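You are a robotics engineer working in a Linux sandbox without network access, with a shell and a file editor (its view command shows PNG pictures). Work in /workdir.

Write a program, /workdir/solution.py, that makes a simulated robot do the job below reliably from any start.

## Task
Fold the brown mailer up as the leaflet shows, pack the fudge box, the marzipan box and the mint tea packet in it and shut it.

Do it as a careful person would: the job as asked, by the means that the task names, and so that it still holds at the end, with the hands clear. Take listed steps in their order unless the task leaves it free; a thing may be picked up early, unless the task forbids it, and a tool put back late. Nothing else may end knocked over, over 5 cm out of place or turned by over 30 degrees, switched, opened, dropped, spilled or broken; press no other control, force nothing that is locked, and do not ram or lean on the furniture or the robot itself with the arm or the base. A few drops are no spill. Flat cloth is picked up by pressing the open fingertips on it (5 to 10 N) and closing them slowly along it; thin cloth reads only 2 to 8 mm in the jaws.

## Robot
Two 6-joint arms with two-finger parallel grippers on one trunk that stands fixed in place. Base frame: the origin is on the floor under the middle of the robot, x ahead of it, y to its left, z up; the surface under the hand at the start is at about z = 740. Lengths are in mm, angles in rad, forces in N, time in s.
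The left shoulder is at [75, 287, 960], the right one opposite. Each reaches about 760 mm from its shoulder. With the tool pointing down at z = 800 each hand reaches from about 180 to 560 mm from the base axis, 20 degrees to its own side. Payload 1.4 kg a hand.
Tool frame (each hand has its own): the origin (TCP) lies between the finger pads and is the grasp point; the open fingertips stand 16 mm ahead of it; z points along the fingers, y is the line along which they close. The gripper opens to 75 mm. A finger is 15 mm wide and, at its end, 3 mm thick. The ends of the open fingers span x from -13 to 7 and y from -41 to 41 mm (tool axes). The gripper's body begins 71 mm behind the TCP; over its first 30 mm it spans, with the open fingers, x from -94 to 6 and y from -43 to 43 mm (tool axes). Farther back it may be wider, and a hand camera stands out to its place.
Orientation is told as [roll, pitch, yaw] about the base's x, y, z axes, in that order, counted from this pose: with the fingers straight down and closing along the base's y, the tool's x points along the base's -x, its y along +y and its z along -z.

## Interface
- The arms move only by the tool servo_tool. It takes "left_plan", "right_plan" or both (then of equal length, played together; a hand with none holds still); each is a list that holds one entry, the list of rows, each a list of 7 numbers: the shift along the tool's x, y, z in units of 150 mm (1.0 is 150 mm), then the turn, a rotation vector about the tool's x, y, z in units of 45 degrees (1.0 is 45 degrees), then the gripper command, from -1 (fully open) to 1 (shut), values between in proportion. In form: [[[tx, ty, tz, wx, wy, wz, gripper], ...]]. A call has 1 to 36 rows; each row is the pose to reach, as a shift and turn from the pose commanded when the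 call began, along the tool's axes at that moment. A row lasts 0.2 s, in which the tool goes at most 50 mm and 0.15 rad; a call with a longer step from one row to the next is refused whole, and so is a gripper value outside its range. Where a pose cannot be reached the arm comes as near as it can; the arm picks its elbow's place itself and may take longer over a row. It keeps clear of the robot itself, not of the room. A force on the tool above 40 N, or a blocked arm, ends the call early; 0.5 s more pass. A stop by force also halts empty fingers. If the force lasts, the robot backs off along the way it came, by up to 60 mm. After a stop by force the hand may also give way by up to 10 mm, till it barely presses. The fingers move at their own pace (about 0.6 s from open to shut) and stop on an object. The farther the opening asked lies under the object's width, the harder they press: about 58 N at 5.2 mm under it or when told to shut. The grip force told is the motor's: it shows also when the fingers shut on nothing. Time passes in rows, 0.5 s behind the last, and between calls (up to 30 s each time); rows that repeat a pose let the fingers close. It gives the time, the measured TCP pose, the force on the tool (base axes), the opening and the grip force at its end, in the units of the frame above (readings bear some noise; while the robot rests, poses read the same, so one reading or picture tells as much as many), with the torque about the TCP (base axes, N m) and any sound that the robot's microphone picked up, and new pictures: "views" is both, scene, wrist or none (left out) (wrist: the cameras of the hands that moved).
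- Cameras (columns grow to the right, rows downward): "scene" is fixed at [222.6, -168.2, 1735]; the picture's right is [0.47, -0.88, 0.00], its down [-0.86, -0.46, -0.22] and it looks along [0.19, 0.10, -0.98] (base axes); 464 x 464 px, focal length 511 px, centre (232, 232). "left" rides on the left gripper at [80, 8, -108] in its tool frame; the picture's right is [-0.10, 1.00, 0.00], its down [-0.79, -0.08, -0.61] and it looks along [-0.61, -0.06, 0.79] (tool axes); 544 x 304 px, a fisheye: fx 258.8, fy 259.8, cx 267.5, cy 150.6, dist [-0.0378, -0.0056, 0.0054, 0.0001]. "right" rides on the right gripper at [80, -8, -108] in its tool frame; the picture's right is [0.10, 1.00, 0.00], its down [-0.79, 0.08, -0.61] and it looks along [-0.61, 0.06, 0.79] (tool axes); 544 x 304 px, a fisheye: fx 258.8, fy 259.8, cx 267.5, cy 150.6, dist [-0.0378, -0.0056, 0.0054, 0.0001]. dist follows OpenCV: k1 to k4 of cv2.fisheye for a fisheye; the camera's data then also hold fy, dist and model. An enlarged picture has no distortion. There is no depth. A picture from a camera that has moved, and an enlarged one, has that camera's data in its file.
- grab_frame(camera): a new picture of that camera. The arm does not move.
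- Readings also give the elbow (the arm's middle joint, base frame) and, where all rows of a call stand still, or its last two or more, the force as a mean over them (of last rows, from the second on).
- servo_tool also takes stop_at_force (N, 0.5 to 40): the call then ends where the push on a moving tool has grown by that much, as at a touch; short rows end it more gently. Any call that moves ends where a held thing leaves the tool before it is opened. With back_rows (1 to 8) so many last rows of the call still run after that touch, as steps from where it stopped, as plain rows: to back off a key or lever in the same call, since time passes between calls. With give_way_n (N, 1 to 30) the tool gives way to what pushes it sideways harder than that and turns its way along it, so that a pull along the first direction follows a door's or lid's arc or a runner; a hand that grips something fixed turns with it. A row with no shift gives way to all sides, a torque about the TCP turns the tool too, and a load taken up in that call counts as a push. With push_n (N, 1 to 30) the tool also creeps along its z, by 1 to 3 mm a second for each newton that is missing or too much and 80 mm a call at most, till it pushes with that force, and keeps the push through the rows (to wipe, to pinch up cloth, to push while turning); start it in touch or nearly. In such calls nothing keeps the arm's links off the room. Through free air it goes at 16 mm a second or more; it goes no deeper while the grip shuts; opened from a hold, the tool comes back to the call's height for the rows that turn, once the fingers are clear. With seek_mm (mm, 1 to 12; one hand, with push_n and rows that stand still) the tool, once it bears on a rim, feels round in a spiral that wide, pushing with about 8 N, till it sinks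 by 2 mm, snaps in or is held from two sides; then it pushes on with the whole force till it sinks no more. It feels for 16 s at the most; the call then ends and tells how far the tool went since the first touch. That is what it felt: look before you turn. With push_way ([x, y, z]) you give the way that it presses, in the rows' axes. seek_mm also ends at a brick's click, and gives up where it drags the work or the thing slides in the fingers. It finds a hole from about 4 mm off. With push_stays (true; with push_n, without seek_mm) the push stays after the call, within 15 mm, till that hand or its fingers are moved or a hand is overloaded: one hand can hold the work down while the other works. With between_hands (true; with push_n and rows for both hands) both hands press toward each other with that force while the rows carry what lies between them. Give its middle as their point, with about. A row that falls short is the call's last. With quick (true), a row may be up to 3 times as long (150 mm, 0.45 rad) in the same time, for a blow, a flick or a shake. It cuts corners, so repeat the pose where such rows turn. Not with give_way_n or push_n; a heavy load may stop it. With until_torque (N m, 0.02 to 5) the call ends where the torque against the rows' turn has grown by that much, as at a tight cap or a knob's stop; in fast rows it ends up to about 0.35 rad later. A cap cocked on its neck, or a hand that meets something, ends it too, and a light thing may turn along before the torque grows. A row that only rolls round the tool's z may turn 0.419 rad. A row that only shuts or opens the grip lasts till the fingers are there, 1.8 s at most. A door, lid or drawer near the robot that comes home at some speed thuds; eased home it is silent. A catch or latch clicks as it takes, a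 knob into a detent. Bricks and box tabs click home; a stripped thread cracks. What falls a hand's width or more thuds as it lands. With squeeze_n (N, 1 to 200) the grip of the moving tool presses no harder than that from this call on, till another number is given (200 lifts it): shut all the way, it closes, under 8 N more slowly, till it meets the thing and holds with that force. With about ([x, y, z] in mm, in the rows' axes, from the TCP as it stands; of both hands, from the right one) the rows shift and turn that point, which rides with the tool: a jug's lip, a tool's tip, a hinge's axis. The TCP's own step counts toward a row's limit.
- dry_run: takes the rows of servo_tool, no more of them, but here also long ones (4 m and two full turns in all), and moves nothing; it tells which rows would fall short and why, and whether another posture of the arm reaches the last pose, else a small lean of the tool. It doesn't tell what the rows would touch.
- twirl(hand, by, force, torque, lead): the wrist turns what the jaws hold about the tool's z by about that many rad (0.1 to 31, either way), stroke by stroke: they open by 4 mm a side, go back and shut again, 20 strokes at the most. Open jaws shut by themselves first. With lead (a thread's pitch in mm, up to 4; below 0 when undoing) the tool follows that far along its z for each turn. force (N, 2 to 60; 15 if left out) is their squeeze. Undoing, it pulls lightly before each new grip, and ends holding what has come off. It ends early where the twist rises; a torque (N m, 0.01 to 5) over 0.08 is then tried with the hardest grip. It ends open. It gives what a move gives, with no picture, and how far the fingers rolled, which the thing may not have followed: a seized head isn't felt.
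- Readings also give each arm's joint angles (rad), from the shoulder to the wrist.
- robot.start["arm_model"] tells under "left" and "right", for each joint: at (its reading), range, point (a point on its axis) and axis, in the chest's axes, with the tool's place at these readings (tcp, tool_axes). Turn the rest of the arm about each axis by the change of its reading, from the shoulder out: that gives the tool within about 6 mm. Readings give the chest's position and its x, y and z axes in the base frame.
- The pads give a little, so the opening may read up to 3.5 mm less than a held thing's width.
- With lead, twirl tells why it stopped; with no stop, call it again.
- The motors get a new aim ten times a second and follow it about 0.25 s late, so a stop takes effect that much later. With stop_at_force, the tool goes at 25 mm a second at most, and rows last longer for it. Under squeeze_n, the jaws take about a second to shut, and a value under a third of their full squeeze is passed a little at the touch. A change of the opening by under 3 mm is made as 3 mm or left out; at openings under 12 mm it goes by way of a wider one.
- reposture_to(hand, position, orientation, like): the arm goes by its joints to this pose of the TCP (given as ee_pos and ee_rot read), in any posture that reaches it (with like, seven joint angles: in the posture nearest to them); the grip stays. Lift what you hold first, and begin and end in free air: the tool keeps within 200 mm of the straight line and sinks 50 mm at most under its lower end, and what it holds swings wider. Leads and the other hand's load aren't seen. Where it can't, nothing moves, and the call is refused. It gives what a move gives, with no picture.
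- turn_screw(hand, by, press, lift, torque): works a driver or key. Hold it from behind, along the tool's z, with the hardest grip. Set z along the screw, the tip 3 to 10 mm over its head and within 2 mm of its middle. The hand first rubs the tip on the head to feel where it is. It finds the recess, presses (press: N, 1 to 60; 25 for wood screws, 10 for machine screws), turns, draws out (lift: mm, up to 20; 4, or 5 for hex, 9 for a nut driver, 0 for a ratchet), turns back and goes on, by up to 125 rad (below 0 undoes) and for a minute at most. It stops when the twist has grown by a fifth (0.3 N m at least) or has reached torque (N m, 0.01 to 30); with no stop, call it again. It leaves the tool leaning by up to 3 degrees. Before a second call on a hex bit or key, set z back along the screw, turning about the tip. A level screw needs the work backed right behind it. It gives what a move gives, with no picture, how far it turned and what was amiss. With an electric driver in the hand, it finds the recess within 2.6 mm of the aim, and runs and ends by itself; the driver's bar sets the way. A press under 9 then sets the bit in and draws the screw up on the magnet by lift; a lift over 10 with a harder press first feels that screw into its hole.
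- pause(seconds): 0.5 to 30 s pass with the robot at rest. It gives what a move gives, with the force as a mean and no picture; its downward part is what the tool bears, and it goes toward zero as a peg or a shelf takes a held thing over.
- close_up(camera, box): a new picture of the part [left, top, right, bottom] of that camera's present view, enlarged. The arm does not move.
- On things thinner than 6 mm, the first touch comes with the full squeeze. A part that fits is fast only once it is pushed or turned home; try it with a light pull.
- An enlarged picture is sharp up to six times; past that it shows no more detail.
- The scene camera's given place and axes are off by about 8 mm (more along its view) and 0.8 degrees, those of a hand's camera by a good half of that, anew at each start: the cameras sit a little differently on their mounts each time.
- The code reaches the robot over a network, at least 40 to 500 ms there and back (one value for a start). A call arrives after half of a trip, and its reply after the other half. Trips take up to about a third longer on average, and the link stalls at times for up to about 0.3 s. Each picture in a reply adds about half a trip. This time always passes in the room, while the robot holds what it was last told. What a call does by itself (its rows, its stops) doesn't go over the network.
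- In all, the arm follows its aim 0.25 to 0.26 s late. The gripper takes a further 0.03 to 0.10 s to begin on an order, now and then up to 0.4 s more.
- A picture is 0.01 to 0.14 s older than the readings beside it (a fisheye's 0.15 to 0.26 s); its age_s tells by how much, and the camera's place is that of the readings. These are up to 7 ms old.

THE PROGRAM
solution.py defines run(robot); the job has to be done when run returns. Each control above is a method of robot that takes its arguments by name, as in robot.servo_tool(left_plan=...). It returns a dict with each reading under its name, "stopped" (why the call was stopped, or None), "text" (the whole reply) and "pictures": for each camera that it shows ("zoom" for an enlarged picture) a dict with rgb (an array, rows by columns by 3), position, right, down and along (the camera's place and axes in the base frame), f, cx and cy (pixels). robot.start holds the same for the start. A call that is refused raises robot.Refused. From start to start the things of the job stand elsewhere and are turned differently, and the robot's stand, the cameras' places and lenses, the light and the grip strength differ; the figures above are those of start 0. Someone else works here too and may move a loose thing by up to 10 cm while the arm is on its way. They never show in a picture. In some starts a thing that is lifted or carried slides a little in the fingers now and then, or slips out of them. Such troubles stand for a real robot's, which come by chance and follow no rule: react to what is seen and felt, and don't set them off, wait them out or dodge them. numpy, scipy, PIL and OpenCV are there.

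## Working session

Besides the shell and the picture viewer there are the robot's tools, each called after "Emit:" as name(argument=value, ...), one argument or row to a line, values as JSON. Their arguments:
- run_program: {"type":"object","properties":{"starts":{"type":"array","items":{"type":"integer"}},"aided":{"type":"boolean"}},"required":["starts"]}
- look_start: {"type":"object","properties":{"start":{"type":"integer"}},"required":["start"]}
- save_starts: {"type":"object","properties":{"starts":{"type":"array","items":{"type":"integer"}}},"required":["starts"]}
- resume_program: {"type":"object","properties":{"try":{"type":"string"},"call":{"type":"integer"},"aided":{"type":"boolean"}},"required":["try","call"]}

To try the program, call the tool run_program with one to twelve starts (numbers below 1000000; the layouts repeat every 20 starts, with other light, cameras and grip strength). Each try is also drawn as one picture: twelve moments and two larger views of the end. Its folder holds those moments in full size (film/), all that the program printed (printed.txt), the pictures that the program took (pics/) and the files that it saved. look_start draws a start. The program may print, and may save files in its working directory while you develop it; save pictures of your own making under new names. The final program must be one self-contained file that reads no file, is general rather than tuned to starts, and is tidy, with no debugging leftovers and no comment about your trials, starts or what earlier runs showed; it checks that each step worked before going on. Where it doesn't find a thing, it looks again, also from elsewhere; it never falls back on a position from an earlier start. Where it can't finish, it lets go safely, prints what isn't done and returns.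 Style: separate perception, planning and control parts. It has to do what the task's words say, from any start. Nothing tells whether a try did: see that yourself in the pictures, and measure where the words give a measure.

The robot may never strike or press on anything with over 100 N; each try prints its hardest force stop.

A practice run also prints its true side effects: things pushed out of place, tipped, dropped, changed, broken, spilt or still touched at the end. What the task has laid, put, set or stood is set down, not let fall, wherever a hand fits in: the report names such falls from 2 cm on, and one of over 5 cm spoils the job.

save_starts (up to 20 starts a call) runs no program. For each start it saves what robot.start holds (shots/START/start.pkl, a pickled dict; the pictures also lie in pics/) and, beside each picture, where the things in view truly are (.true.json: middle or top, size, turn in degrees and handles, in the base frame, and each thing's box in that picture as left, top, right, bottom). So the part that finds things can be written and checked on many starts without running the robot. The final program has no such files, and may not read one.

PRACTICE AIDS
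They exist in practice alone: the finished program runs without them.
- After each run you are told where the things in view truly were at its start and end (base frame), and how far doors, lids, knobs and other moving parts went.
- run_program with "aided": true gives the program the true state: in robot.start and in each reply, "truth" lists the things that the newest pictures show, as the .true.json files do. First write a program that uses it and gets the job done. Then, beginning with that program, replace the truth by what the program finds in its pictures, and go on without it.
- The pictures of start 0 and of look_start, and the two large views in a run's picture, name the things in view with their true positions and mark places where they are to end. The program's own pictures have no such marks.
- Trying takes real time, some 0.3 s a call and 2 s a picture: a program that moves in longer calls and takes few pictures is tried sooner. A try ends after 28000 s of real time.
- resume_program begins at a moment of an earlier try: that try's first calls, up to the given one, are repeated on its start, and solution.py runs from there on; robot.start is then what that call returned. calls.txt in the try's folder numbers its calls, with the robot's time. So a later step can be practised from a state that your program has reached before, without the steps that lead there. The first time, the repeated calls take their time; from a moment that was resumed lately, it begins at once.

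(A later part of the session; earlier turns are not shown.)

View /workdir/tmp/a.png

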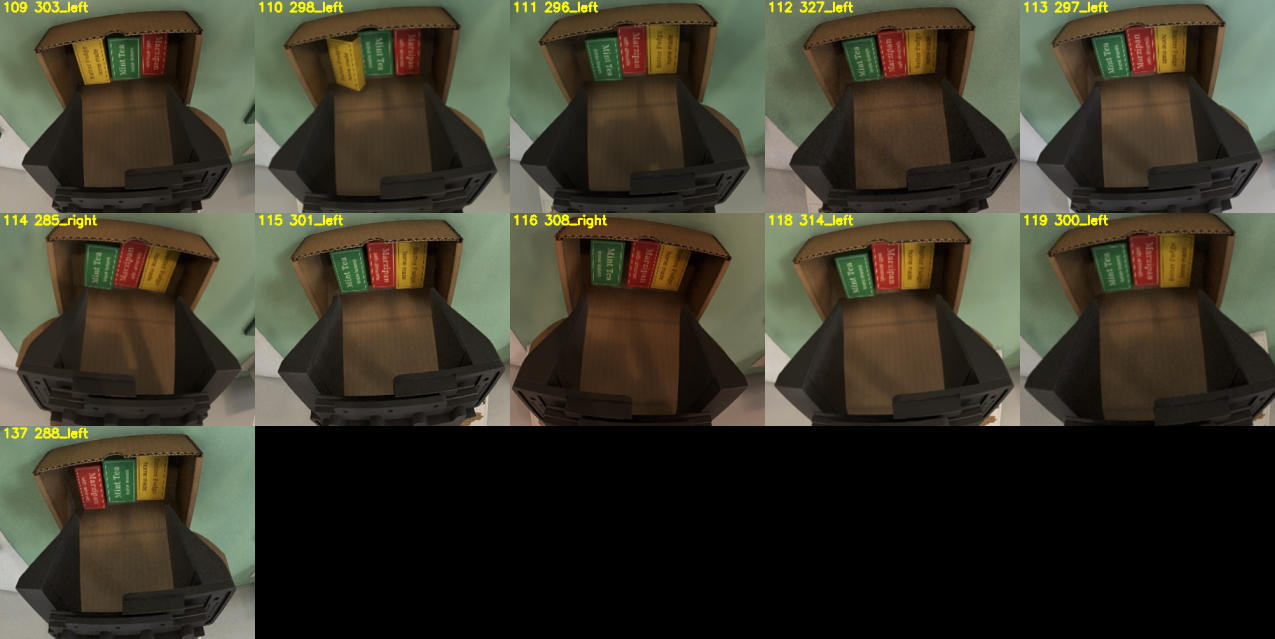

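View /workdir/tmp/b.png

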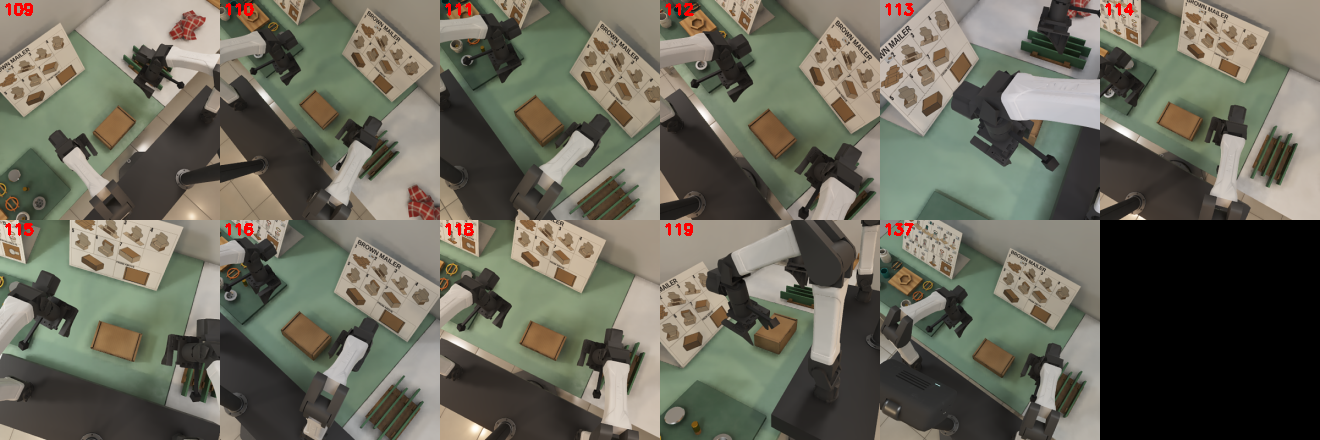

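```bash
cd /workdir; ls runs/162_start110/pics | awk -F_ '$1>=285 && $1<=304' | grep png | tr '\n' ' '; python3 - <<'E'
import cv2,glob,numpy as np
fs=[f for f in sorted(glob.glob('/workdir/runs/162_start110/pics/*.png')) if 294<=int(f.split('/')[-1][:3])<=301][:6]
t=[]
for f in fs:
    im=cv2.resize(cv2.imread(f)[0:220,110:430],None,fx=1.25,fy=1.25); cv2.putText(im,f.split('/')[-1][:-4],(3,14),0,.5,(0,255,255),1); t.append(im)
while len(t)%3: t.append(0*t[0])
cv2.imwrite('/workdir/tmp/a.png',np.vstack([np.hstack(t[i:i+3]) for i in range(0,len(t),3)]))
E
```

```text
288_left.png 288_right.png 289_left.png 296_left.png 296_right.png 298_left.png 300_right.png 
```

View /workdir/tmp/a.png

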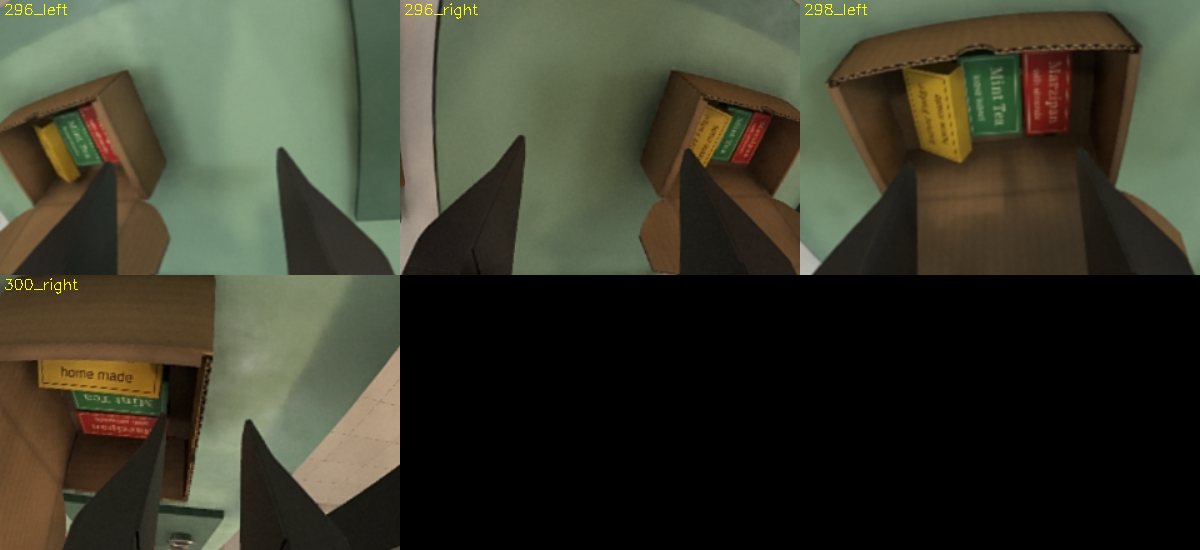

